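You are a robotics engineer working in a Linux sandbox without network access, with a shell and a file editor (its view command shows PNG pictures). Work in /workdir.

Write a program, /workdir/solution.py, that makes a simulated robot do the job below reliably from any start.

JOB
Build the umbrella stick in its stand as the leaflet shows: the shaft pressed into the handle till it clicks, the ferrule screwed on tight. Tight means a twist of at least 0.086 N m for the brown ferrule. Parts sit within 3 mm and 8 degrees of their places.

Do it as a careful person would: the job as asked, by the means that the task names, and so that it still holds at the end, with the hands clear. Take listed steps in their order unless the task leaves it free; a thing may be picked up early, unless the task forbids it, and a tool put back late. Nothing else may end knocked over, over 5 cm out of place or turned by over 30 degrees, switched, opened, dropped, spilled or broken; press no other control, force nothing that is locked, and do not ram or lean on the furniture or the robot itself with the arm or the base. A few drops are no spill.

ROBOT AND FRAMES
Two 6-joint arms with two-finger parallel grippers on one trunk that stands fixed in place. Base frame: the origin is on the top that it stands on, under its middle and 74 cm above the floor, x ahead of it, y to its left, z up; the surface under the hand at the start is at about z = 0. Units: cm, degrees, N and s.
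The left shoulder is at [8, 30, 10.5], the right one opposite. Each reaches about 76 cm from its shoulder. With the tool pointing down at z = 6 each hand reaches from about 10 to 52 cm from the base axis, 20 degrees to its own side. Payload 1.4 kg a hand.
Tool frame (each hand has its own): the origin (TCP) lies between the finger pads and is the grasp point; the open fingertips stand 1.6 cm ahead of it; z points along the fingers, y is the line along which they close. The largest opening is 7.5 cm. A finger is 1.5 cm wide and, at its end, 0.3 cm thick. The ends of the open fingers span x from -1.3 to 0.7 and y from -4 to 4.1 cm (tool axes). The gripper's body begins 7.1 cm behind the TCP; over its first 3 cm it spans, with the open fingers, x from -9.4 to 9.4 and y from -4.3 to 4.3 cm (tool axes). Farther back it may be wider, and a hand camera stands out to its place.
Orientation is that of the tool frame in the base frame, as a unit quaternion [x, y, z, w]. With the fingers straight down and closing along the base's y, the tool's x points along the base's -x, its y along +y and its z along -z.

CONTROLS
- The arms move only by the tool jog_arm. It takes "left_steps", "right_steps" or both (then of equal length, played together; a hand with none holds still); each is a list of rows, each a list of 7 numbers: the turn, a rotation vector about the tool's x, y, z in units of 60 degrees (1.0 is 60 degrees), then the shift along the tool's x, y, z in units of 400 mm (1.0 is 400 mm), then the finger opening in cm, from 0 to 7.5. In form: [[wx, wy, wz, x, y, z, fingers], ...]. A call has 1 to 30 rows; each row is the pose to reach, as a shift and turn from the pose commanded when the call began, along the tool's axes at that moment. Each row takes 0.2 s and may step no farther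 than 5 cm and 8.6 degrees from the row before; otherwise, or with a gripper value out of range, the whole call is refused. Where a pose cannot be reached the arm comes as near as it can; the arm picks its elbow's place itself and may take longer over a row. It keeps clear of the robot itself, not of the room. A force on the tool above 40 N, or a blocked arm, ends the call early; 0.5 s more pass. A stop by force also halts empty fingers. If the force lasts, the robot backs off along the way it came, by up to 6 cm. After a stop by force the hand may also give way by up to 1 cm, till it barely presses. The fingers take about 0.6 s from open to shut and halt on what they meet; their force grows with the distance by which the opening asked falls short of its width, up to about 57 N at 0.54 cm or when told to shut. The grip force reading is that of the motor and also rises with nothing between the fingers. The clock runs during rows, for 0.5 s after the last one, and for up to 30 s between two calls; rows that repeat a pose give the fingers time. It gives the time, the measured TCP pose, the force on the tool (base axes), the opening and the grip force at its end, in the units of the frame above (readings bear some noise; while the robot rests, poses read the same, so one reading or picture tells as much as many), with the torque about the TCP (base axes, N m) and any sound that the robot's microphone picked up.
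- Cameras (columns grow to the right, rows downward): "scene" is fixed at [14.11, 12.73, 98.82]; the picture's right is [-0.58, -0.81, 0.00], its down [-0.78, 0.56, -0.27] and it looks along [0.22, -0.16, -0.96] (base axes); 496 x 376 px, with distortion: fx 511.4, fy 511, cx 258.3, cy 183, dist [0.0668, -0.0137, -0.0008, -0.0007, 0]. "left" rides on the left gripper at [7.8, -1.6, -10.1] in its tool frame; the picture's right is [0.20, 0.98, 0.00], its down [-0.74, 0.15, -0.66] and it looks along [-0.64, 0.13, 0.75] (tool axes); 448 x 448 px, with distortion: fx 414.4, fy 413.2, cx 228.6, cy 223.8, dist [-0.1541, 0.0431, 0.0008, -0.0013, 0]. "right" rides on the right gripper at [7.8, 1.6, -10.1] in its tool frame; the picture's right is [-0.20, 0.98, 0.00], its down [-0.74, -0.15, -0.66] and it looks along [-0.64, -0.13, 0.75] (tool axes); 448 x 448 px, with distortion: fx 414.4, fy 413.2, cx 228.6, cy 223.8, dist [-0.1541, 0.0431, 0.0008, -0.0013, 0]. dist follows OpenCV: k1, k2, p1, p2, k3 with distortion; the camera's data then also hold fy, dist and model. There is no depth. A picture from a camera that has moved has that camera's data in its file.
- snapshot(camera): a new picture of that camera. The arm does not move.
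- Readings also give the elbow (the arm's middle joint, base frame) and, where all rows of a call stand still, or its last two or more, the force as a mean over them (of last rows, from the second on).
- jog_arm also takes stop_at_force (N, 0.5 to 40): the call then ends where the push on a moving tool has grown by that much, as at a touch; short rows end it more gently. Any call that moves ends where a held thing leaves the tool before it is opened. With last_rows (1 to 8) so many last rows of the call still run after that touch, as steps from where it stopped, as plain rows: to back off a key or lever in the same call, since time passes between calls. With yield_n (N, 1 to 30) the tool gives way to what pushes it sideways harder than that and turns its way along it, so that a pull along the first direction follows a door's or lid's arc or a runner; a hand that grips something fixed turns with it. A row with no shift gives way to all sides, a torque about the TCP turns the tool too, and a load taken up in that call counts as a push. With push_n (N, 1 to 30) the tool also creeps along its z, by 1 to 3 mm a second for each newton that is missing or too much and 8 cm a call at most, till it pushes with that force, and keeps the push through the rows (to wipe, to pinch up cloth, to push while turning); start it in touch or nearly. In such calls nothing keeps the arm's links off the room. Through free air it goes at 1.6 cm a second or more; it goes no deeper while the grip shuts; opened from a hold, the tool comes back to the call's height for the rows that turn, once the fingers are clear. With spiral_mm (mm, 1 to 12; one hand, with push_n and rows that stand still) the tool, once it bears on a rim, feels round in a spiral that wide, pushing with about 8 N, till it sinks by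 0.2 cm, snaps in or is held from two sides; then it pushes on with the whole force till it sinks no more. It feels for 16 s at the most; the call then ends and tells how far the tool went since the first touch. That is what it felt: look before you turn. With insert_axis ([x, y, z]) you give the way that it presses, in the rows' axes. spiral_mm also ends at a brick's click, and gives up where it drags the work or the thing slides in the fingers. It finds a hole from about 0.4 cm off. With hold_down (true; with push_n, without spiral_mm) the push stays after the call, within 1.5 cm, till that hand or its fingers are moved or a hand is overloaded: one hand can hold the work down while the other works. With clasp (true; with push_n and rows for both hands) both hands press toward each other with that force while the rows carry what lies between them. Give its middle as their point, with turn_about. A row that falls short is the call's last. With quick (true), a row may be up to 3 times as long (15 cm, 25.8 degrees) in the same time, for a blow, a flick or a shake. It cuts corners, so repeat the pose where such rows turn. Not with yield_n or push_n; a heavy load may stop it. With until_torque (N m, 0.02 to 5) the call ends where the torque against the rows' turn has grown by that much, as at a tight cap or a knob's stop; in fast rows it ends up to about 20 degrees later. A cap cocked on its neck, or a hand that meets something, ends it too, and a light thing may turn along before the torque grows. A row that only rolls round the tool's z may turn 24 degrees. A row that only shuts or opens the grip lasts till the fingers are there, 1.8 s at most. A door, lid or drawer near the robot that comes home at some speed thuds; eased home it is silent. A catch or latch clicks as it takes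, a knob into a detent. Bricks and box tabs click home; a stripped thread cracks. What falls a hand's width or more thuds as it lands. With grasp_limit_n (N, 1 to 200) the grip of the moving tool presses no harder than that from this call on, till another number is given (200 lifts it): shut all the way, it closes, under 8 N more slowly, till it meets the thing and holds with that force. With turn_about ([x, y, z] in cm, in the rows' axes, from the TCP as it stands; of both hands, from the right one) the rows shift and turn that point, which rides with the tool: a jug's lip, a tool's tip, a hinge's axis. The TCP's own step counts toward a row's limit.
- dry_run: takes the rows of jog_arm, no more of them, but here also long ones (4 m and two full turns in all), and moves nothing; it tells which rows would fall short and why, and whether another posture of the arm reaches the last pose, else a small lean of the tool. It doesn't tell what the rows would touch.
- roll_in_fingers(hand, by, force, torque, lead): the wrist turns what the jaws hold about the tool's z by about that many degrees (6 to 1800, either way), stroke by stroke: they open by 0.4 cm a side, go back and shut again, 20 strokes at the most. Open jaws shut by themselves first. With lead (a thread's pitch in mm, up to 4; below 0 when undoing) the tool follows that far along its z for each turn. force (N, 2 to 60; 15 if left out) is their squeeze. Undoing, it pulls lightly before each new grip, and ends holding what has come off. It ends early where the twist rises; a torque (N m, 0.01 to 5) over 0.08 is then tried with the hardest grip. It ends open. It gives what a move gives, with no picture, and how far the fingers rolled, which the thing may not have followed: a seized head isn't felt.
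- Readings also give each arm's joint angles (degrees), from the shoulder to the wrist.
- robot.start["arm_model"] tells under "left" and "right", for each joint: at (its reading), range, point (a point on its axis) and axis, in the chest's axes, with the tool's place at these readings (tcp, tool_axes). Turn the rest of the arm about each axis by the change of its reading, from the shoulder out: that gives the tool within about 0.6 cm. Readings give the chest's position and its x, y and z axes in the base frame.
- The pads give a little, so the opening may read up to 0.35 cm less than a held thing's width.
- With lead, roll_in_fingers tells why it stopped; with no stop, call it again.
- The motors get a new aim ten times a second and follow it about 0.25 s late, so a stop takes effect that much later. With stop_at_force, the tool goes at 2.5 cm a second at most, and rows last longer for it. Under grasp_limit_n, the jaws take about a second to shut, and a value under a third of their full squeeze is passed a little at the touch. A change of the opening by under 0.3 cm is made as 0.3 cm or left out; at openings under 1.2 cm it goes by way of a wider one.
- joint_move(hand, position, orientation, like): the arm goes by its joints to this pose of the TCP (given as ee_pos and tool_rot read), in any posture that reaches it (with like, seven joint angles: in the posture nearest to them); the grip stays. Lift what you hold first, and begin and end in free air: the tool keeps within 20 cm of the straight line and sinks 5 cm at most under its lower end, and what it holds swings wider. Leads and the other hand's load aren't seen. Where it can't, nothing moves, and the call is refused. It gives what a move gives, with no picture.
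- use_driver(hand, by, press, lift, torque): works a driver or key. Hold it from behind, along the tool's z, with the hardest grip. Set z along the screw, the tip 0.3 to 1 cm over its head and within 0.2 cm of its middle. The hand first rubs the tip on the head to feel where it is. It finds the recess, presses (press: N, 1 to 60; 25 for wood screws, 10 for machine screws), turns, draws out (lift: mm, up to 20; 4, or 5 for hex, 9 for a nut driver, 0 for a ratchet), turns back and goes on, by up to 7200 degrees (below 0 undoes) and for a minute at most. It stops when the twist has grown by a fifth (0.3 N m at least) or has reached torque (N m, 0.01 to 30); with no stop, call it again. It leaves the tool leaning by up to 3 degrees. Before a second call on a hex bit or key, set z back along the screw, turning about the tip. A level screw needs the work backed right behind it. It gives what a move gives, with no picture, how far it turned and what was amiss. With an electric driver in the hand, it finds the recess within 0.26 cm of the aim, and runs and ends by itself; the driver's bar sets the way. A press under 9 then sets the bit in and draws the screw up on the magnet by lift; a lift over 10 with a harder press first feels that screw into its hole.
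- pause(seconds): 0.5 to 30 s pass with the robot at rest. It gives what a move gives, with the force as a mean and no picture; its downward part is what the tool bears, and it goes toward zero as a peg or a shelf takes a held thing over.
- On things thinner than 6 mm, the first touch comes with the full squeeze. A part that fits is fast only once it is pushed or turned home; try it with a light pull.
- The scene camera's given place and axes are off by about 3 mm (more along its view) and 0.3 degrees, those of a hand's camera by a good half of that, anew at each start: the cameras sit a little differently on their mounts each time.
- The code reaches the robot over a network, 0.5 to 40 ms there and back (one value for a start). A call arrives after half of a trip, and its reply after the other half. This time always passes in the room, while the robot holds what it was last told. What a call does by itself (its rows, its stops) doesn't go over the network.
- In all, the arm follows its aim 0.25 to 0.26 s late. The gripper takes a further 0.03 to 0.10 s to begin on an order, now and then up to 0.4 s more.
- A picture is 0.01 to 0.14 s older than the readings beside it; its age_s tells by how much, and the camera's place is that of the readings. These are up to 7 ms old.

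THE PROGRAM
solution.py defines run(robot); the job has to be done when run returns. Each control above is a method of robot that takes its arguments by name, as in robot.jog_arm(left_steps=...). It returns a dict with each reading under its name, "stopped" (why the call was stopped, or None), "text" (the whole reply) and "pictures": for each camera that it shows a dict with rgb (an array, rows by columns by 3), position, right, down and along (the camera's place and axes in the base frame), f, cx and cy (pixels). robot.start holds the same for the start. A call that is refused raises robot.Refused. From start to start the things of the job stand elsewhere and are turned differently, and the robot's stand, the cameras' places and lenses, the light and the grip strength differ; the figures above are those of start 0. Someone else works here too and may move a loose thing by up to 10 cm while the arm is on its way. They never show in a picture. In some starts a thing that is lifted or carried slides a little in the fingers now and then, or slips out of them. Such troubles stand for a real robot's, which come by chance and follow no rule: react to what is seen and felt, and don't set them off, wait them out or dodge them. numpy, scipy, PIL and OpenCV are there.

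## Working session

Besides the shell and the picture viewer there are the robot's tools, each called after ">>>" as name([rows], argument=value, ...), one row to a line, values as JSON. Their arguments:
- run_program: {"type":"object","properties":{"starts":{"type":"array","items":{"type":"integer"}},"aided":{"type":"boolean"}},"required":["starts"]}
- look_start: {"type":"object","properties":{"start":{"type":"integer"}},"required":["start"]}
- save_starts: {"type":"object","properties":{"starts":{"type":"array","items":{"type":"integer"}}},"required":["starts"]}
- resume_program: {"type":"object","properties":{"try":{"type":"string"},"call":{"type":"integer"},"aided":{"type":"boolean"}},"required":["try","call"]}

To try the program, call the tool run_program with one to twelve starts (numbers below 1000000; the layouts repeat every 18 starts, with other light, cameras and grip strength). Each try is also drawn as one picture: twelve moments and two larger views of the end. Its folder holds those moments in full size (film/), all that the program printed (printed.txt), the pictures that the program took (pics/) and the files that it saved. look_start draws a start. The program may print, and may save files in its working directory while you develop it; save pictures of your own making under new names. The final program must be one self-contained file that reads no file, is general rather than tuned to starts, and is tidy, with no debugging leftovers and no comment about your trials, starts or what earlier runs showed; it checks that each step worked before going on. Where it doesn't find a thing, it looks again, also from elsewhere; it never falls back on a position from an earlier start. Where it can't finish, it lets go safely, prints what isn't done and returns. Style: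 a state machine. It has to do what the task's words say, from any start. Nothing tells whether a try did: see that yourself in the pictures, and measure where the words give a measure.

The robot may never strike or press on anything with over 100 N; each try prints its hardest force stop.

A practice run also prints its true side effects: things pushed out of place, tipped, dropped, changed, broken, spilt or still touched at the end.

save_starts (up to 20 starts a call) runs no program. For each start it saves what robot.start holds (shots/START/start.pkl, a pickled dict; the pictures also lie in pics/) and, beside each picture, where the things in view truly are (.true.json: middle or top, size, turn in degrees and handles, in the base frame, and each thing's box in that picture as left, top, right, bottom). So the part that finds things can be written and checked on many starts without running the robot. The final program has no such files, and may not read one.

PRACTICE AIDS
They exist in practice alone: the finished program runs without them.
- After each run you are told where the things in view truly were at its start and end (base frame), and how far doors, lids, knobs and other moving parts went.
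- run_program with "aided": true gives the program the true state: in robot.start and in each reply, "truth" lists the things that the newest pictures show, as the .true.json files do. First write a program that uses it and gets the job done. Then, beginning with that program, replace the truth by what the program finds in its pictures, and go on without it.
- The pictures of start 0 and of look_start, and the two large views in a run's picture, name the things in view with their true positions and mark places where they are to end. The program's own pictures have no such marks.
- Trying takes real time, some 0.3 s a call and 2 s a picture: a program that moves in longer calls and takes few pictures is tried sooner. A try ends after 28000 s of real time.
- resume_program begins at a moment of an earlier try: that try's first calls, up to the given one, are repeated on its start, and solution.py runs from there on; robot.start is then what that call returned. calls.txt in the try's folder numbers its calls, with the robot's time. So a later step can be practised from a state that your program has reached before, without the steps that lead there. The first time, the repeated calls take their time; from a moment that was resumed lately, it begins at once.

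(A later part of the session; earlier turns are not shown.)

```bash
cd /workdir && cat src/d_calib.py src/e_fit.py
```

```text
# --------------------------------------------------------------------------- self-calibration

# Where the tool goes (x, y toward its own side, z) and how it is turned (azimuth inward, lean, bank, roll).
CALIBRATION_POSES = [(30, 20, 27, 35, 40, 0, 0), (40, 16, 26, 10, 45, 22, -10), (42, 4, 27, 5, 48, -15, 15),
                     (33, -3, 26, 10, 38, 10, 0), (36, 7, 15, 20, 20, -18, -12), (40, 12, 13, 40, 35, 15, 12),
                     (27, 3, 15, 5, 15, 0, 0), (26, 10, 22, 0, 30, -20, 0), (38, 0, 17, 35, 45, 0, -15)]


def calibration_tour(rig, arm):
    side, views = arm.chain.side, []
    for x, y, z, azimuth, lean, bank, roll in CALIBRATION_POSES:
        rotation = spin(2, side * azimuth) @ spin(0, side * bank) @ spin(1, 180 - lean) @ spin(2, side * roll)
        for lift in (0, 4, 8, 12):
            goal = arm.chain.motors(pose([x, -side * y, z + lift], rotation @ spin(1, -1.5 * lift)))
            if goal is not None and rig.clearance(arm, goal, TRAVEL_FLOOR) > 2:
                rig.travel(arm, goal)
                views.append(rig.snapshot(arm))
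                break
    return views


def match_views(views):
    """Pairs of rays that show the same spot, for each pair of views."""
    sift, found = cv2.SIFT_create(900, contrastThreshold=0.02, enable_precise_upscale=True), []
    for view in views:
        mask = np.full((view.height, view.width), 255, np.uint8)
        for quad in view.project(carry(view.tools[view.arm.hand], finger_quads(OPEN, 0.5)[:40])):
            cv2.fillConvexPoly(mask, quad.astype(np.int32), 0)
        mask[-view.height // 6:] = 0
        spots, marks = sift.detectAndCompute(cv2.cvtColor(view.rgb, cv2.COLOR_RGB2GRAY), mask)
        found.append((view.rays([spot.pt for spot in spots]), marks) if len(spots) > 20 else None)
    pairs = []
    for i, j in itertools.combinations(range(len(views)), 2):
        if found[i] is None or found[j] is None or norm(views[i].eye - views[j].eye) < 3:
            continue
        best = np.array([(a.queryIdx, a.trainIdx) for a, b in cv2.BFMatcher().knnMatch(found[i][1], found[j][1], k=2)
                         if a.distance < 0.7 * b.distance
                         and norm(found[i][0][a.queryIdx] - found[j][0][a.trainIdx]) > 0.01])
        if len(best) >= 15:
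            a, b = found[i][0][best[:, 0]], found[j][0][best[:, 1]]
            good = cv2.findEssentialMat(a[:, :2] / a[:, 2:], b[:, :2] / b[:, 2:], np.eye(3), cv2.RANSAC, 0.999, 0.0025)[1]
            if good is not None and good.sum() >= 12:
                pairs.append((i, j, a[good[:, 0] > 0], b[good[:, 0] > 0]))
    return pairs


def adjust_arms(arms, views, pairs):
    """Finds the joint offsets and camera mounts with which all matched rays meet. Returns the spots."""
    doubt = np.r_[np.tile(np.repeat([4.0, 0.17], 6), 2), np.tile(0.5 * PLAY + 0.01, len(views))]
    x, mounts = np.zeros(len(doubt)), [arm.mount for arm in arms]
    for step in range(16):
        for k, arm in enumerate(arms):
            own = x[12 * k:]
            arm.chain.offset, arm.mount = own[:6].copy(), moved(mounts[k], own[6:9], turn(own[9:12]))
        effects = np.zeros((len(views), 6, len(x)))
        for i, view in enumerate(views):
            k, jitter, chain = 12 * arms.index(view.arm), slice(24 + 6 * i, 30 + 6 * i), view.arm.chain
            links = chain.links(view.motors) + view.slack + x[jitter]
            tool = chain.frames(links)[0]
            view.pose, view.tools[view.arm.hand] = tool @ view.arm.mount, tool
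            effects[i, :, k:k + 6] = effects[i, :, jitter] = chain.twists(links, view.eye)
            effects[i, :3, k + 6:k + 9] = effects[i, 3:, k + 9:k + 12] = tool[:3, :3]
        normal, slope, spots = np.diag(doubt ** -2.0), x / doubt ** 2, []
        for i, j, a, b in pairs:
            a, b, base = a @ views[i].pose[:3, :3].T, b @ views[j].pose[:3, :3].T, views[j].eye - views[i].eye
            across, turn_a, turn_b = np.cross(a, b), np.cross(a, np.cross(b, base)), np.cross(b, np.cross(base, a))
            scale = views[i].focal[0] / np.sqrt((turn_a ** 2 + turn_b ** 2).sum(1))
            miss = across @ base * scale
            weight = 1 / (1 + (miss / max(0.5, 40 * 0.6 ** step)) ** 2)
            rows = np.c_[-across, rad(turn_a), across, rad(turn_b)] * scale[:, None]
            effect = np.vstack([effects[i], effects[j]])
            normal += effect.T @ (rows.T @ (rows * weight[:, None])) @ effect
            slope += effect.T @ (rows.T @ (miss * weight))
            depth = (np.cross(base, b) * across).sum(1) / (across ** 2).sum(1)
            spots.append((views[i].eye + a * depth[:, None])[(abs(miss) < 0.5) & (norm(across, axis=1) > 0.15)])
        x -= np.linalg.solve(normal, slope)
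    return np.vstack(spots)


def level_arms(arms, views, fixtures):
    """Tilts and lifts both arms' footing so that their cameras see the stand and the boards lie on the table."""
    seen, shift = [], np.zeros(3)
    for fixture in fixtures:
        expected, fixture.place = fixture.place[:3, 3], moved(fixture.place, shift)
        locate(views, fixture, (3.5, 3.5, 1.5) if not seen else (2, 2, 1.5))
        good = locate(views, fixture, (0.6, 0.6, 0.6))[1]
        shift = shift if seen else fixture.place[:3, 3] - expected
        if len(good) >= 2:
            fit(good, {fixture: [0.5, 0.5, 0.5, 1.5, 1.5, 3]}, spreads=(5, 4, 3, 2, 1.4, 1))
            seen.append(carry(fixture.place, oblong(*fixture.shape.points[:, :2].max(0), 0)))
    if not seen:
        raise Trouble("the hand cameras saw neither the stand nor a board")
    middle = np.vstack(seen).mean(0)
    normal = np.linalg.svd(np.vstack(seen) - middle)[2][2]
    change = moved(np.eye(4), -UP * middle[2], swing(normal * np.sign(normal[2]), UP), middle)
    for arm in arms:
        arm.chain.base, arm.chain.footing = carry(change, arm.chain.base), change[:3, :3] @ arm.chain.footing
    for view in views:
        view.pose, view.tools = change @ view.pose, {hand: change @ tool for hand, tool in view.tools.items()}
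    for fixture in fixtures:
        place = change @ fixture.place
        fixture.place = pose(place[:3, 3] * [1, 1, 0], spin(2, heading(place[:3, 0])))
    return change


def find_leaflet(spots, random):
    """The frame of the leaflet's face (z toward the robot, x level) and half its width, or None."""
    spots = spots[(spots[:, 2] > 3) & (spots[:, 0] > 42) & (spots[:, 0] < 80)]
    if len(spots) < 100:
        return None
    trios = spots[random.integers(len(spots), size=(150, 3))]
    normals = unit(np.cross(trios[:, 1] - trios[:, 0], trios[:, 2] - trios[:, 0]))
    near = (abs(spots @ normals.T - np.sum(trios[:, 0] * normals, 1)) < 0.4) & (norm(normals, axis=1) > 0.5)
    face = spots[near[:, near.sum(0).argmax()]]
    normal = np.linalg.svd(face - face.mean(0), full_matrices=False)[2][2]
    normal *= -np.sign(normal[0])
    level = unit(np.cross(UP, normal))
    low, high = np.percentile((face - face.mean(0)) @ level, [0.3, 99.7])
    return pose(face.mean(0) + level * (low + high) / 2, np.c_[level, np.cross(normal, level), normal]), (high - low) / 2 + 5


# ------------------------------------------------------------------- fitting shapes to pictures

class Thing:
    """Something with a known shape; its place is in the base frame, or in the tool frame of its holder."""

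    def __init__(self, name, place=None, holder=None):
        self.name, self.shape = name, SHAPES[name]
        self.place, self.holder = place, holder

    def frame(self, view):
        return view.tools[self.holder.hand] if self.holder else np.eye(4)

    def seen_at(self, view):
        return self.frame(view) @ self.place


@functools.lru_cache(6)
def gradients(view):
    """A picture's slopes to the right and downward, and how large they are from grain alone."""
    smooth = cv2.GaussianBlur((view.rgb / np.float32(128)) ** 1.4, (0, 0), 0.7)
    gain = 2.5 / (cv2.GaussianBlur(smooth.mean(2), (0, 0), 6)[..., None] + 0.04) ** 0.6
    dx, dy = cv2.Scharr(smooth, -1, 1, 0) * gain, cv2.Scharr(smooth, -1, 0, 1) * gain
    return dx, dy, max(float(np.percentile(norm(dx[::2, ::2], axis=2), 45)), 0.6)


def in_sight(view, points, screens=()):
    """Which points lie in the picture and behind no hand and no other thing."""
    quads = [carry(view.tools[hand], finger_quads(round(opening, 1))) for hand, opening in view.openings.items()]
    quads += [carry(thing.seen_at(view), thing.shape.quads) for thing in screens]
    return view.inside(view.project(points)) & ~blocked(view.eye, points, np.concatenate(quads))


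def contour(view, thing, screens=(), spacing=2.5):
    """The edges that a thing should show: points, pixels, outward normals, and which are rims."""
    place = thing.seen_at(view)
    eye = carry(inverse(place), view.eye)
    points, tangents, outward, rim = thing.shape.outline(eye, spacing * norm(eye - thing.shape.middle) / view.focal[0])
    points, tangents, outward = carry(place, points), tangents @ place[:3, :3].T, outward @ place[:3, :3].T
    pixels = view.project(points)
    normals = unit(view.project(points + 0.01 * tangents) - pixels)[:, ::-1] * [1, -1]
    normals *= np.where(np.sum(normals * (view.project(points + 0.01 * outward) - pixels), 1) < 0, -1, 1)[:, None]
    seen = in_sight(view, points, screens)
    return points[seen], pixels[seen], normals[seen], rim[seen]


def edge_peaks(view, pixels, normals, reach):
    """Offsets and strengths (n, k) of the edges that the picture has along each normal."""
    offsets = np.arange(-reach, reach + 0.1, 0.5)
    along = normals[:, None, None, ::-1] * [1, -1] * np.array([-1.3, 0, 1.3])[:, None]
    spots = pixels[:, None, None] + normals[:, None, None] * offsets[:, None, None] + along
    *slopes, grain = gradients(view)
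    dx, dy = (sample(slope, spots).mean(2) for slope in slopes)
    across = norm(dx * normals[:, None, :1] + dy * normals[:, None, 1:], axis=2)
    lengthwise = norm(dy * normals[:, None, :1] - dx * normals[:, None, 1:], axis=2)
    before, here, after = across[:, :-2], across[:, 1:-1], across[:, 2:]
    finer = 0.25 * (after - before) / np.maximum(2 * here - before - after, 1e-6)
    clean = np.maximum(here - 0.8 * lengthwise[:, 1:-1] - grain, 0)
    return offsets[1:-1] + np.clip(finer, -0.3, 0.3), (here > before) * (here >= after) * clean / (clean + 4 * grain)


def fit(views, doubts, screens=(), spreads=(3.0, 2.0, 1.4, 1.0, 0.8), keep=True):
    """Moves things and cameras until the things' edges lie on those in the pictures.

    `doubts` gives, for each thing and view, how far it may shift along and turn about each axis.
    Returns for each thing and view the share of its edges that were found, and their number.
    """
    things = [item for item in doubts if isinstance(item, Thing)]
    items = things + list(views)
    doubt = np.concatenate([np.broadcast_to(doubts.get(item, 1e-4), 6) for item in items])
    total, support = np.zeros(len(doubt)), {}
    before = [(view.pose, dict(view.tools)) for view in views]
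    for spread in spreads:
        rows, offsets, strengths = [], [], []
        for (j, view), (i, thing) in itertools.product(enumerate(views, len(things)), enumerate(things)):
            others = [other for other in (*things, *screens) if other is not thing]
            points, pixels, normals, rim = contour(view, thing, others)
            support[thing, view] = 0.0, len(points)
            if len(points) < 6:
                continue
            offset, strength = edge_peaks(view, pixels, normals, 2 * spread + 1.5)
            pull = np.stack([np.sum((view.project(points + 0.01 * e) - pixels) * normals, 1) / 0.01 for e in np.eye(3)], 1)
            row, axes = np.zeros((len(points), len(doubt))), thing.frame(view)[:3, :3]
            arms = points - carry(thing.seen_at(view), thing.shape.middle)
            row[:, 6 * i:6 * i + 6] = np.c_[pull @ axes, rad(np.cross(arms, pull)) @ axes]
            if thing.holder is None or thing.holder is not view.arm:
                row[:, 6 * j:6 * j + 6] = -np.c_[pull, rad(np.cross(points - view.eye, pull))]
            rows.append(row), offsets.append(offset), strengths.append(strength)
            support[thing, view] = np.mean(np.max(strength * (abs(offset) < 1.3), 1)[rim]) if rim.any() else 0.0, len(points)
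        if not rows:
            break
        rows, offsets, strengths = map(np.concatenate, (rows, offsets, strengths))
        step = np.zeros(len(doubt))
        for _ in range(5):
            weights = strengths ** 2 * np.exp(-0.5 * ((offsets - (rows @ step)[:, None]) / spread) ** 2)
            sums = weights.sum(1) + 1e-9
            weighted = rows * (sums / (sums + 0.15))[:, None]
            step = np.linalg.solve(weighted.T @ rows + np.diag(doubt ** -2.0),
                                   weighted.T @ ((weights * offsets).sum(1) / sums) - total / doubt ** 2)
        total += step
        for item, change in zip(items, step.reshape(-1, 6)):
            if isinstance(item, Thing):
                item.place = moved(item.place, change[:3], turn(change[3:]), carry(item.place, item.shape.middle))
            else:
                item.correct(change)
    if not keep:
        for view, old in zip(views, before):
            view.pose, view.tools = old
    return support
```

```bash
cd /workdir && cat src/f_find.py src/g_bench.py
```

```text
# -------------------------------------------------------------------------------- finding things

# A shade is (log red/green, log green/blue, log brightness); a colour is a list of ranges of shades.
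TABLE = np.array([0.29, 0.33, 4.62])
GREY = [((-0.08, -0.06, 4.3), (0.15, 0.19, 6.0))]
BLACK = [((-0.1, -0.1, 2.0), (0.18, 0.19, 4.5)), ((0.1, 0.05, 2.0), (0.35, 0.34, 3.7))]
PINE = [((0.1, 0.36, 4.5), (0.25, 0.62, 6.0))]
COLOURS = {"stand": [((-0.08, -0.06, 4.5), (0.12, 0.14, 6.0))], "board": PINE, "holder": PINE,
           "handle": [((-0.8, -0.8, 3.0), (-0.15, -0.18, 5.4))], "shaft": [((-0.1, -0.1, 2.0), (0.4, 0.6, 6.0))],
           "cup": [((0.12, 0.75, 3.3), (0.42, 2.5, 5.4))], "spring": GREY, "runner": BLACK, "sleeve": GREY, "notch": BLACK,
           "washer": [((-0.8, 0.15, 3.2), (-0.12, 0.7, 5.2))], "rosette": [((0.7, -0.1, 3.3), (1.6, 0.4, 5.3))],
           "table": [((0.22, 0.2, 3.6), (0.42, 0.44, 4.85))], "cap": GREY, "ferrule": [((0.45, 0.38, 3.0), (0.75, 0.85, 4.7))]}
SURE = 0.6
VIEW_DOUBT = np.repeat([0.06, 0.1], 3)
WORK_AREA = np.array([[4.0, -38.0], [60.0, 42.0]])


@functools.lru_cache(6)
def shades(view):
    logs = np.log(cv2.GaussianBlur(view.rgb.astype(np.float32), (0, 0), 1.0 if view.arm else 0.4) + 8)
    return np.dstack([logs[..., 0] - logs[..., 1], logs[..., 1] - logs[..., 2], logs.mean(2)])


def table_tint(views):
    """A camera's colour cast, from the wood of the table."""
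    grid = np.mgrid[8:48, -22:25, 0:1].reshape(3, -1).T
    wood = np.vstack([sample(shades(view), view.project(grid[in_sight(view, grid)])) for view in views])
    wood = wood[wood[:, 0] > np.percentile(wood[:, 0], 40)]
    return np.clip(np.median(wood, 0) - TABLE, [-0.12, -0.12, -0.3], [0.12, 0.12, 0.3])


@functools.lru_cache(8)
def layers(view, name):
    """A picture's shades, and as a fourth layer how well each pixel has a thing's colour, from 0 to 1."""
    image = shades(view) - view.tint.astype(np.float32)
    beyond = [np.sum((np.maximum(np.maximum(low - image, image - high), 0) / np.float32([0.06, 0.07, 0.25])) ** 2, 2)
              for low, high in np.float32(COLOURS[name])]
    return np.dstack([image, 1 / (1 + np.min(beyond, 0)) ** 2])


def score_chart(view, thing, span, step, screens):
    """How well a thing's outline and colour fit a picture at each shift, or None if too little is in sight."""
    place = thing.seen_at(view)
    eye = carry(inverse(place), view.eye)
    size = thing.shape.radius * view.focal[0] / norm(eye - thing.shape.middle)
    points, pixels, normals, rim = contour(view, thing, screens, np.clip(size / 7, 1.0, 8.0))
    skin = carry(place, thing.shape.skin(eye, 30))
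    skin = view.project(skin[in_sight(view, skin, screens)])
    if rim.sum() < 8 or len(skin) < 4:
        return None
    gap = 2.2 if view.arm else 1.3
    beside = carry(inverse(place) @ view.pose, 300 * view.rays(pixels + gap * normals))
    outer = np.flatnonzero(rim & ~blocked(eye, beside, thing.shape.quads))
    outer = outer[::len(outer) // 120 + 1]
    if len(outer) < 8:
        return None
    image, line = layers(view, thing.name), np.arange(-span, span + 1) * step
    shifts = np.stack(np.meshgrid(line, line), -1)[:, :, None]
    inner, out = (sample(image, shifts + (pixels + way * gap * normals)[outer]) for way in (-1, 1))
    contrast = np.sum(((inner - out)[..., :3] / np.float32((0.1, 0.12, 0.3))) ** 2, -1)
    edges = contrast / (contrast + 1) * (0.25 + 0.75 * inner[..., 3])
    if thing.name != "shaft":
        edges *= 1 - 0.4 * out[..., 3]
    filling = np.sqrt(sample(image, shifts + skin)[..., 3].mean(-1))
    sides = np.maximum(normals[outer] @ circle(1, 0, 6)[:, :2].T - 0.3, 0)
    all_round = np.exp(np.log((edges @ sides + 0.4) / (sides.sum(0) + 1)).mean(-1))
    return (np.sqrt(edges.mean(-1) * all_round) * filling * (1 - np.exp(-len(outer) / 8))).astype(np.float32)


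def locate(views, thing, reach, screens=()):
    """Shifts a thing, by up to `reach` along each axis, to where the pictures show it best.

    Returns its score there, from 0 to 1, and the views that had it in sight.
    """
    counts = [0 if r == 0 else int(np.clip(r / 0.06, 3, 14 if min(reach) else 24)) for r in reach]
    grid = np.stack(np.meshgrid(*[np.linspace(-1, 1, 2 * n + 1) for n in counts]), -1).reshape(-1, 3)
    scores, used = np.zeros(len(grid)), []
    for view in views:
        middle = carry(thing.seen_at(view), thing.shape.middle)
        if (middle - view.eye) @ view.pose[:3, 2] < 5:
            continue
        shifts = view.project(middle + grid * reach @ thing.frame(view)[:3, :3].T) - view.project(middle)
        step = np.clip(abs(shifts).max() / 14, 0.6, 2.2)
        span = int(abs(shifts).max() / step) + 1
        chart = score_chart(view, thing, span, step, screens)
        if chart is not None:
            scores += sample(chart, shifts / step + span)
            used.append(view)
    if not used:
        return 0.0, used
    best = np.argmax(scores * (1 - 0.06 * np.sum((grid * np.sign(reach)) ** 2, 1)))
    thing.place = moved(thing.place, grid[best] * reach)
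    return scores[best] / len(used), used


def postures(name, upright=False):
    """Turns in which a thing may be met, each with how likely it is."""
    yaws = {"stand": range(0, 180, 10), "board": range(0, 180, 8),
            "handle": range(0, 90, 22)}.get(name, [0])
    turns = [(spin(2, yaw), 1.0) for yaw in yaws]
    if not upright:
        tall = SHAPES[name].height > 1.5 * SHAPES[name].radius
        turns += [(spin(2, yaw) @ spin(1, 90 if tall else 45), 0.9) for yaw in range(0, 360, 20 if tall else 45)]
    return turns


def resting(name, view, pixel, rotation, support):
    """A thing with its middle at a pixel and its lowest point on whatever supports it there."""
    shape, level = SHAPES[name], 0.6
    rise = -((shape.points - shape.middle) @ rotation[2]).min()
    for _ in range(2):
        level = support(name, view.on_level([pixel], level + rise)[0])
    return Thing(name, pose(view.on_level([pixel], level + rise)[0] - rotation @ shape.middle, rotation))


def shadowed(view, points, balls):
    """Which points a camera cannot see for some balls."""
    centres, radii = balls
    sights, lengths = unit(points - view.eye), norm(points - view.eye, axis=-1)
    along = sights @ (centres - view.eye).T
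    return np.any((norm(centres - view.eye, axis=1) ** 2 - along ** 2 < radii ** 2) & (along < lengths[..., None]), -1)


def blobs(view, name, allowed, count):
    """Pixels in the middle of patches that have a thing's colour and size, the clearest first."""
    shape, ((x0, y0), (x1, y1)) = SHAPES[name], WORK_AREA
    grid = np.mgrid[x0:x1:0.2, y0:y1:0.2, 0:1].transpose(1, 2, 3, 0)[:, :, 0] + UP * (0.5 + shape.height / 2)
    pixels = view.project(grid)
    chart, size = sample(layers(view, name), pixels)[..., 3] * view.inside(pixels), 3 * shape.radius
    core = cv2.GaussianBlur(chart, (0, 0), size)
    around = [np.roll(core, step, (0, 1)) for step in np.round(circle(3.2 * size, 0, 8)[:, :2]).astype(int)]
    strength = core - (np.sort(around, 0)[-2] if size < 8 else 0)
    peaks = np.argwhere((strength == cv2.dilate(strength, np.ones((int(size) * 4 + 1,) * 2))) & (strength > 0.01))
    peaks = peaks[allowed(grid[tuple(peaks.T)]) & view.inside(pixels[tuple(peaks.T)])] if len(peaks) else peaks
    return [pixels[i, j] for i, j in sorted(peaks, key=lambda peak: -strength[tuple(peak)])[:count]]


def hunt(view, name, allowed, support, upright=False, count=8):
    """The places in a picture that look most like a thing, best first, with their scores."""
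    found, reach = [], 0.5 + 0.25 * SHAPES[name].radius
    for pixel in blobs(view, name, allowed, count):
        options = [(resting(name, view, pixel, rotation, support), weight) for rotation, weight in postures(name, upright)]
        options = [(weight * locate([view], thing, (reach, reach, 0))[0], thing) for thing, weight in options]
        found.append(max(options, key=lambda option: option[0]))
    return sorted(found, key=lambda option: -option[0])


def examine(views, name, point, support, screens=()):
    """The pose in which a part that rests near a point best explains some pictures, and its score."""
    shape, options = SHAPES[name], []
    for rotation, weight in postures(name):
        if weight < 1 and max(option[0] for option in options) > SURE + 0.1:
            break
        rise = -((shape.points - shape.middle) @ rotation[2]).min()
        thing = Thing(name, pose([*point[:2], support(name, point) + rise + 0.1] - rotation @ shape.middle, rotation))
        options.append((weight * locate(views, thing, (1.4, 1.4, 0.35), screens)[0], weight, thing))
    results = []
    for _, weight, thing in sorted(options, key=lambda option: -option[0])[:4]:
        tilt = 4 if weight == 1 and shape.height > shape.radius * 1.5 else 12
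        found = fit(views, {thing: [0.3, 0.3, 0.15, tilt, tilt, 12], **{view: VIEW_DOUBT for view in views}}, screens, keep=False)
        scores = [locate([view], Thing(name, thing.place), (0.08, 0.08, 0.08), screens) for view in views]
        score = np.mean([score for score, used in scores if used] or 0)
        results.append((np.sqrt(weight) * score * (0.3 + np.mean([share for share, _ in found.values()])), score, thing))
    return max(results, key=lambda result: result[0])[1:]


# ------------------------------------------------------------------------ what lies on the table

PEGS = np.array([(x, y, 0.9) for x in (-6.5, 0, 6.5) for y in (-3, 3)])
DISCS = ("washer", "rosette", "cap")
SEARCH_ORDER = ("handle", "rosette", "washer", "cup", "ferrule", "cap", "runner", "notch", "sleeve", "spring")
PARKING = [(22, 44, 26, -42, 30), (34, -8, 27, 40, 45)]     # x, y toward its own side, z, azimuth inward, lean


def footprint(thing):
    """The upright obstacles that cover a thing."""
    place, points = thing.place, carry(thing.place, thing.shape.points)
    top = points[:, 2].max()
    if thing.name == "stand":
        return [prism(place, (4.2, 5.0), top=0.9), prism(place, (2.34, 2.34), top=top)]
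    if thing.name == "board":
        return [prism(place, (10, 6.25), top=top)] + [prism(pose(p), radius=0.4, top=2.2) for p in carry(place, PEGS)]
    centre, size, yaw = cv2.minAreaRect(points[:, :2].astype(np.float32))
    radius = min(size) / 2 * (1.0 if place[2, 2] > 0.7 and thing.name != "handle" else 0.4)
    return [prism(pose([*centre, 0], spin(2, yaw)), np.array(size) / 2 - radius, radius, top)]


def middle_of(thing):
    return carry(thing.place, thing.shape.middle)


class Bench:
    """The things on the table, and the looking that keeps this knowledge fresh."""

    def __init__(self, rig):
        self.rig = rig
        self.things, self.views, self.scenes = {}, [], []
        self.clutter = np.zeros((0, 3))

    def note(self, key, thing):
        self.things[key] = thing
        self.rig.obstacles[key] = footprint(thing)

    def forget(self, key):
        self.things.pop(key, None), self.rig.obstacles.pop(key, None)

    @property
    def boards(self):
        return [thing for thing in self.things.values() if thing.name == "board"]

    def support(self, name, point):
        """The height at which a thing rests at a point of the table."""
        for fixture in self.things.values():
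            local = carry(inverse(fixture.place), point)[:2]
            if fixture.name == "stand" and np.all(abs(local) < (4.2, 5.0)):
                return 0.8
            if fixture.name == "board" and np.all(abs(local) < (10, 6.25)):
                return 1.9 if name in DISCS and norm(PEGS[:, :2] - local, axis=1).min() < 1.3 else 0.9
        return 0.0

    def screens(self, name, point):
        """The known things that may hide part of something at a point."""
        return [thing for key, thing in self.things.items()
                if key != name and thing.name != "board" and norm((thing.place[:3, 3] - point)[:2]) < 9]

    def open_table(self, points, margin=0.0):
        """Which points lie in front of the leaflet and beside the robot."""
        free = prism_distance(points * [1, 1, 0], self.rig.obstacles["robot"]).min(1) > margin
        if self.rig.wall is not None:
            local = carry(inverse(self.rig.wall[0]), points * [1, 1, 0])
            free &= (local[:, 2] > margin) | (abs(local[:, 0]) > self.rig.wall[1] - 2)
        return free

    # -- looking

    def park(self, arm, place=PARKING[0]):
        x, y, z, azimuth, lean = place
        side = arm.chain.side
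        self.rig.travel(arm, arm.chain.motors(pose([x, -side * y, z], leaning(side * azimuth, lean))))

    def hidden(self, view, points):
        return np.any([shadowed(view, points, balls) for balls in view.balls], 0)

    def scene(self):
        view = self.rig.snapshot()
        view.balls = [self.covering(arm) for arm in self.rig.arms]
        return view

    def covering(self, arm):
        centres, radii = arm.balls(arm.q)
        return np.vstack([centres[0], arm.chain.base + np.outer([-8, -3, 3], UP)]), np.r_[radii + 0.5, 4.5, 5, 6]

    def overview(self):
        """Scene pictures that together show the whole table; what was seen before no longer counts."""
        for arm in self.rig.arms:
            self.park(arm)
        self.views, self.scenes = [], [self.scene()]
        grid = np.mgrid[10:50:2, -26:35:2, 0:1].reshape(3, -1).T
        for arm, balls in zip(self.rig.arms, self.scenes[0].balls):
            if shadowed(self.scenes[0], grid, balls).mean() > 0.05:
                self.park(arm, PARKING[1])
                self.scenes.append(self.scene())
                self.park(arm)

    def vantage(self, arm, point, bearing, lean, distance, partner=None, screens=(), margin=2.0):
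        """Motor angles that give a camera a free sight of a point, near a wished bearing, lean and distance."""
        options = np.mgrid[-90:91:15, 0:61:12, 0:10:3, -18:10:9].reshape(4, -1).T
        costs = np.sum(((options - (0, lean, 0, -9)) / (25, 20, 4, 14)) ** 2, 1)
        quads = [carry(thing.place, thing.shape.quads) for thing in screens]
        for (swerve, tilt, extra, dip), cost in zip(options[np.argsort(costs)], np.sort(costs)[:700]):
            camera = pose(rotation=leaning(bearing + swerve, tilt)) @ arm.mount
            eye = point - (distance + extra) * camera[:3, :3] @ spin(0, -dip)[:, 2]
            goal = arm.chain.motors(pose(eye - camera[:3, 3], leaning(bearing + swerve, tilt)), 3.0)
            if (goal is not None and self.rig.clearance(arm, goal, 4.0, partner=partner) > margin
                    and not (quads and blocked(eye, point[None], np.concatenate(quads))[0])):
                return cost, goal
        return np.inf, None

    def sightings(self, point, count=3):
        """The stored hand pictures that show a point best, from different sides."""
        ring = point + circle(1.5, 0, 6)
        views = [view for view in self.views if norm(view.eye - point) < 38 and view.eye[2] > 0.4 * norm(view.eye - point)
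                 and in_sight(view, ring).all()]
        chosen = []
        for view in sorted(views, key=lambda view: norm(view.eye - point)):
            if all(angle_between(view.eye - point, other.eye - point) > 18 for other in chosen):
                chosen.append(view)
        return chosen[:count]

    def look(self, point, distance=22.0, arms=None):
        """Takes one more hand picture of a point, from a new side."""
        taken = [heading(point - view.eye) for view in self.views
                 if view in self.sightings(point, 9) or norm(view.project(point) - view.centre) < 150 > 4 * norm(view.eye - point)]
        options = []
        for arm in arms or self.rig.arms:
            radial = heading(point - arm.chain.base)
            for bearing in radial + np.array([0, -50, 50]):
                if all(abs(wrap(bearing - other)) > 30 for other in taken):
                    cost, goal = self.vantage(arm, point, bearing, 5, distance, self.parked(self.rig.other(arm)))
                    options.append((cost + (2 if self.is_parked(arm) else 0) + abs(bearing - radial) / 50, goal, arm))
        cost, goal, arm = min(options, key=lambda option: option[0], default=(0, None, None))
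        if goal is not None:
            self.park(self.rig.other(arm))
            self.rig.travel(arm, goal)
            self.views.append(self.rig.snapshot(arm))
        return goal is not None

    def parked(self, arm):
        x, y, z, azimuth, lean = PARKING[0]
        return arm.chain.motors(pose([x, -arm.chain.side * y, z], leaning(arm.chain.side * azimuth, lean)))

    def is_parked(self, arm):
        return abs(arm.q - self.parked(arm)).max() < 4

    # -- finding

    def find_fixtures(self):
        """Finds the stand and the two peg boards in the scene pictures."""
        self.rig.tints["scene"] = table_tint(self.scenes)
        for view in self.scenes:
            view.tint = self.rig.tints["scene"]
        for key, name in (("stand", "stand"), ("board 1", "board"), ("board 2", "board")):
            def allowed(points):
                apart = [norm(points[:, :2] - thing.place[:2, 3], axis=1) > 9 for thing in self.things.values()]
                return np.all([points[:, 0] < 48, abs(points[:, 1]) < 32, *apart], 0)

            options = [(score, thing, view) for view in self.scenes
                       for score, thing in hunt(view, name, allowed, lambda *_: 0.0, True, 3)]
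            score, thing, view = max(options, key=lambda option: option[0], default=(0, None, None))
            self.rig.log("fixture", key, round(score, 2), thing and thing.place[:3, 3])  #DBG
            if score < 0.15:
                raise Trouble(f"the {name} is not to be seen")
            fit([view], {thing: [1, 1, 1e-3, 1e-3, 1e-3, 5]})
            self.note(key, thing)

    def calibrate(self):
        """Learns where the hands and cameras truly are. The shaft may stand anywhere on a board meanwhile."""
        rig, fixtures = self.rig, list(self.things.values())
        rig.obstacles["shaft"] = [prism(board.place, (6.5, 3), 1.0, 18.6) for board in self.boards]
        for arm in rig.arms:
            self.park(rig.other(arm))
            self.views += calibration_tour(rig, arm)
            for fixture in fixtures:
                point = middle_of(fixture)
                goal = self.vantage(arm, point, heading(point - arm.chain.base), 5, 25)[1]
                if goal is not None:
                    rig.travel(arm, goal)
                    self.views.append(rig.snapshot(arm))
        spots = adjust_arms(rig.arms, self.views, match_views(self.views))
        for arm in rig.arms:
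            own = [view for view in self.views if view.arm is arm]
            rig.tints[arm.hand] = table_tint(own) * [1, 1, 0]
            for view in own:
                view.tint = rig.tints[arm.hand]
        change = level_arms(rig.arms, self.views, fixtures)
        rig.log("calibrated", len(self.views), len(spots), [arm.chain.offset for arm in rig.arms], turn_of(change[:3, :3]), [f.place[:2, 3] for f in fixtures])  #DBG
        rig.wall = find_leaflet(carry(change, spots), rig.random)
        for key, fixture in list(self.things.items()):
            self.note(key, fixture)
        view, given = self.scenes[0], self.scenes[0].pose
        fit([view], {view: [0.5, 0.5, 0.5, 0.4, 0.4, 1.5], **{Thing(f.name, f.place): 1e-3 for f in fixtures}},
            spreads=(6, 4, 3, 2, 1.4, 1))
        rig.scene_error = view.pose @ inverse(given) @ rig.scene_error
        for other in self.scenes:
            other.pose = view.pose

    def find_holder(self):
        """Finds the peg that holds the shaft."""
        options = []
        for point in np.vstack([carry(board.place, PEGS) for board in self.boards]):
            holder, shaft = Thing("holder", pose(point)), Thing("shaft", pose(point))
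            views = [view for view in self.views + self.scenes if norm(view.eye - point) < 48 or not view.arm]
            options.append((locate(views, holder, (0.3, 0.3, 0.1))[0] * locate(views, shaft, (0.3, 0.3, 0), [holder])[0], point))
        self.rig.log("holder", np.sqrt(sorted(o[0] for o in options)[::-1][:4]))  #DBG
        for _, point in sorted(options, key=lambda option: -option[0])[:4]:
            holder, shaft = Thing("holder", pose(point)), Thing("shaft", pose(point))
            while len(self.sightings(point + 3 * UP)) < 2 and self.look(point + 3 * UP, 24):
                pass
            views = self.sightings(point + 3 * UP)
            score = locate(views, holder, (0.4, 0.4, 0.2))[0] * locate(views, shaft, (0.4, 0.4, 0), [holder])[0]
            self.rig.log("holder", point, len(views), np.sqrt(score).round(2), holder.place[:3, 3] - point, shaft.place[:3, 3] - point)  #DBG
            if score > 0.2 ** 2:
                self.note("holder", Thing("holder", pose(point))), self.note("shaft", shaft)
                return
        raise Trouble("the shaft is not to be seen")

    def hints(self, name, pictures):
        """Places where pictures hint at a part, the likeliest first."""
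        claimed = [p for key, thing in self.things.items() if key != name and thing.name != "board"
                   for p in footprint(thing)[-1:]]
        found = []
        for view in pictures:
            def allowed(points):
                free = self.open_table(points) & (prism_distance(points * [1, 1, 0], claimed).min(1) > 0.2)
                return free & (in_sight(view, points) if view.arm else ~self.hidden(view, points))

            found += hunt(view, name, allowed, self.support, count=3 if view.arm else 7)
        distinct = []
        for score, thing in sorted(found, key=lambda option: -option[0]):
            if score > 0.12 and all(norm(middle_of(thing) - point) > 2 for _, point in distinct):
                distinct.append((score, middle_of(thing)))
        return distinct

    def verify(self, name, point, eager):
        """How well a part at a point explains the hand pictures; if eager, takes those that are missing."""
        for _ in range(3):
            if len(self.sightings(point)) >= 2 or not eager or not self.look(point):
                break
        views = self.sightings(point)
        if not views:
            return 0.0, None
        score, thing = examine(views, name, point, self.support, self.screens(name, point))
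        self.rig.log("  verify", name, point, len(views), round(score, 2), middle_of(thing), thing.place[:3, 2])  #DBG
        return score, thing

    def find(self, name, pictures):
        """Looks for a part wherever some pictures hint at it, and notes it if it is there."""
        hints, best, where = self.hints(name, pictures)[:7], 0.0, None
        self.rig.log("hints", name, [(round(float(s), 2), p[:2].round(0)) for s, p in hints])  #DBG
        for likelihood, point in hints:
            if likelihood < 0.9 * best * hints[0][0]:
                break
            score, thing = self.verify(name, point, best < SURE)
            if score > best:
                best, where = score, thing
        if where is not None and len(self.sightings(middle_of(where))) < 2:
            best, where = self.verify(name, middle_of(where), True)
        if best > 0.35:
            self.note(name, where)
        return best > 0.35

    def find_clutter(self):
        """Notes whatever else the scene pictures show on the table as low obstacles."""
        (x0, y0), (x1, y1) = WORK_AREA
        grid = np.mgrid[x0:x1:1.5, y0:y1:1.5, 1:2].reshape(3, -1).T
        known = [p for thing in self.things.values() for p in footprint(thing)]
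        grid = grid[self.open_table(grid, 1.0) & (prism_distance(grid * [1, 1, 0], known).min(1) > 1.5)]
        taken = np.zeros(len(grid), bool)
        for view in self.scenes:
            pixels, mask = view.project(grid), np.ones((view.height, view.width), np.uint8)
            for thing in self.things.values():
                cv2.fillConvexPoly(mask, cv2.convexHull(view.project(carry(thing.place, thing.shape.points)).astype(np.int32)), 0)
            wood = sample(cv2.blur(layers(view, "table")[..., 3], (3, 3)), pixels)
            taken |= (wood < 0.35) & (sample(cv2.erode(mask, np.ones((7, 7))), pixels) > 0) & view.inside(pixels) & ~self.hidden(view, grid)
        self.clutter = grid[taken & (prism_distance(grid * [1, 1, 0], self.rig.obstacles["robot"]).min(1) > 3)]

    def mind_clutter(self, point):
        near = self.clutter[norm(self.clutter - point, axis=1) < 16]
        self.rig.obstacles["clutter"] = [prism(pose(cell), radius=1.3, top=2.8) for cell in near]
```

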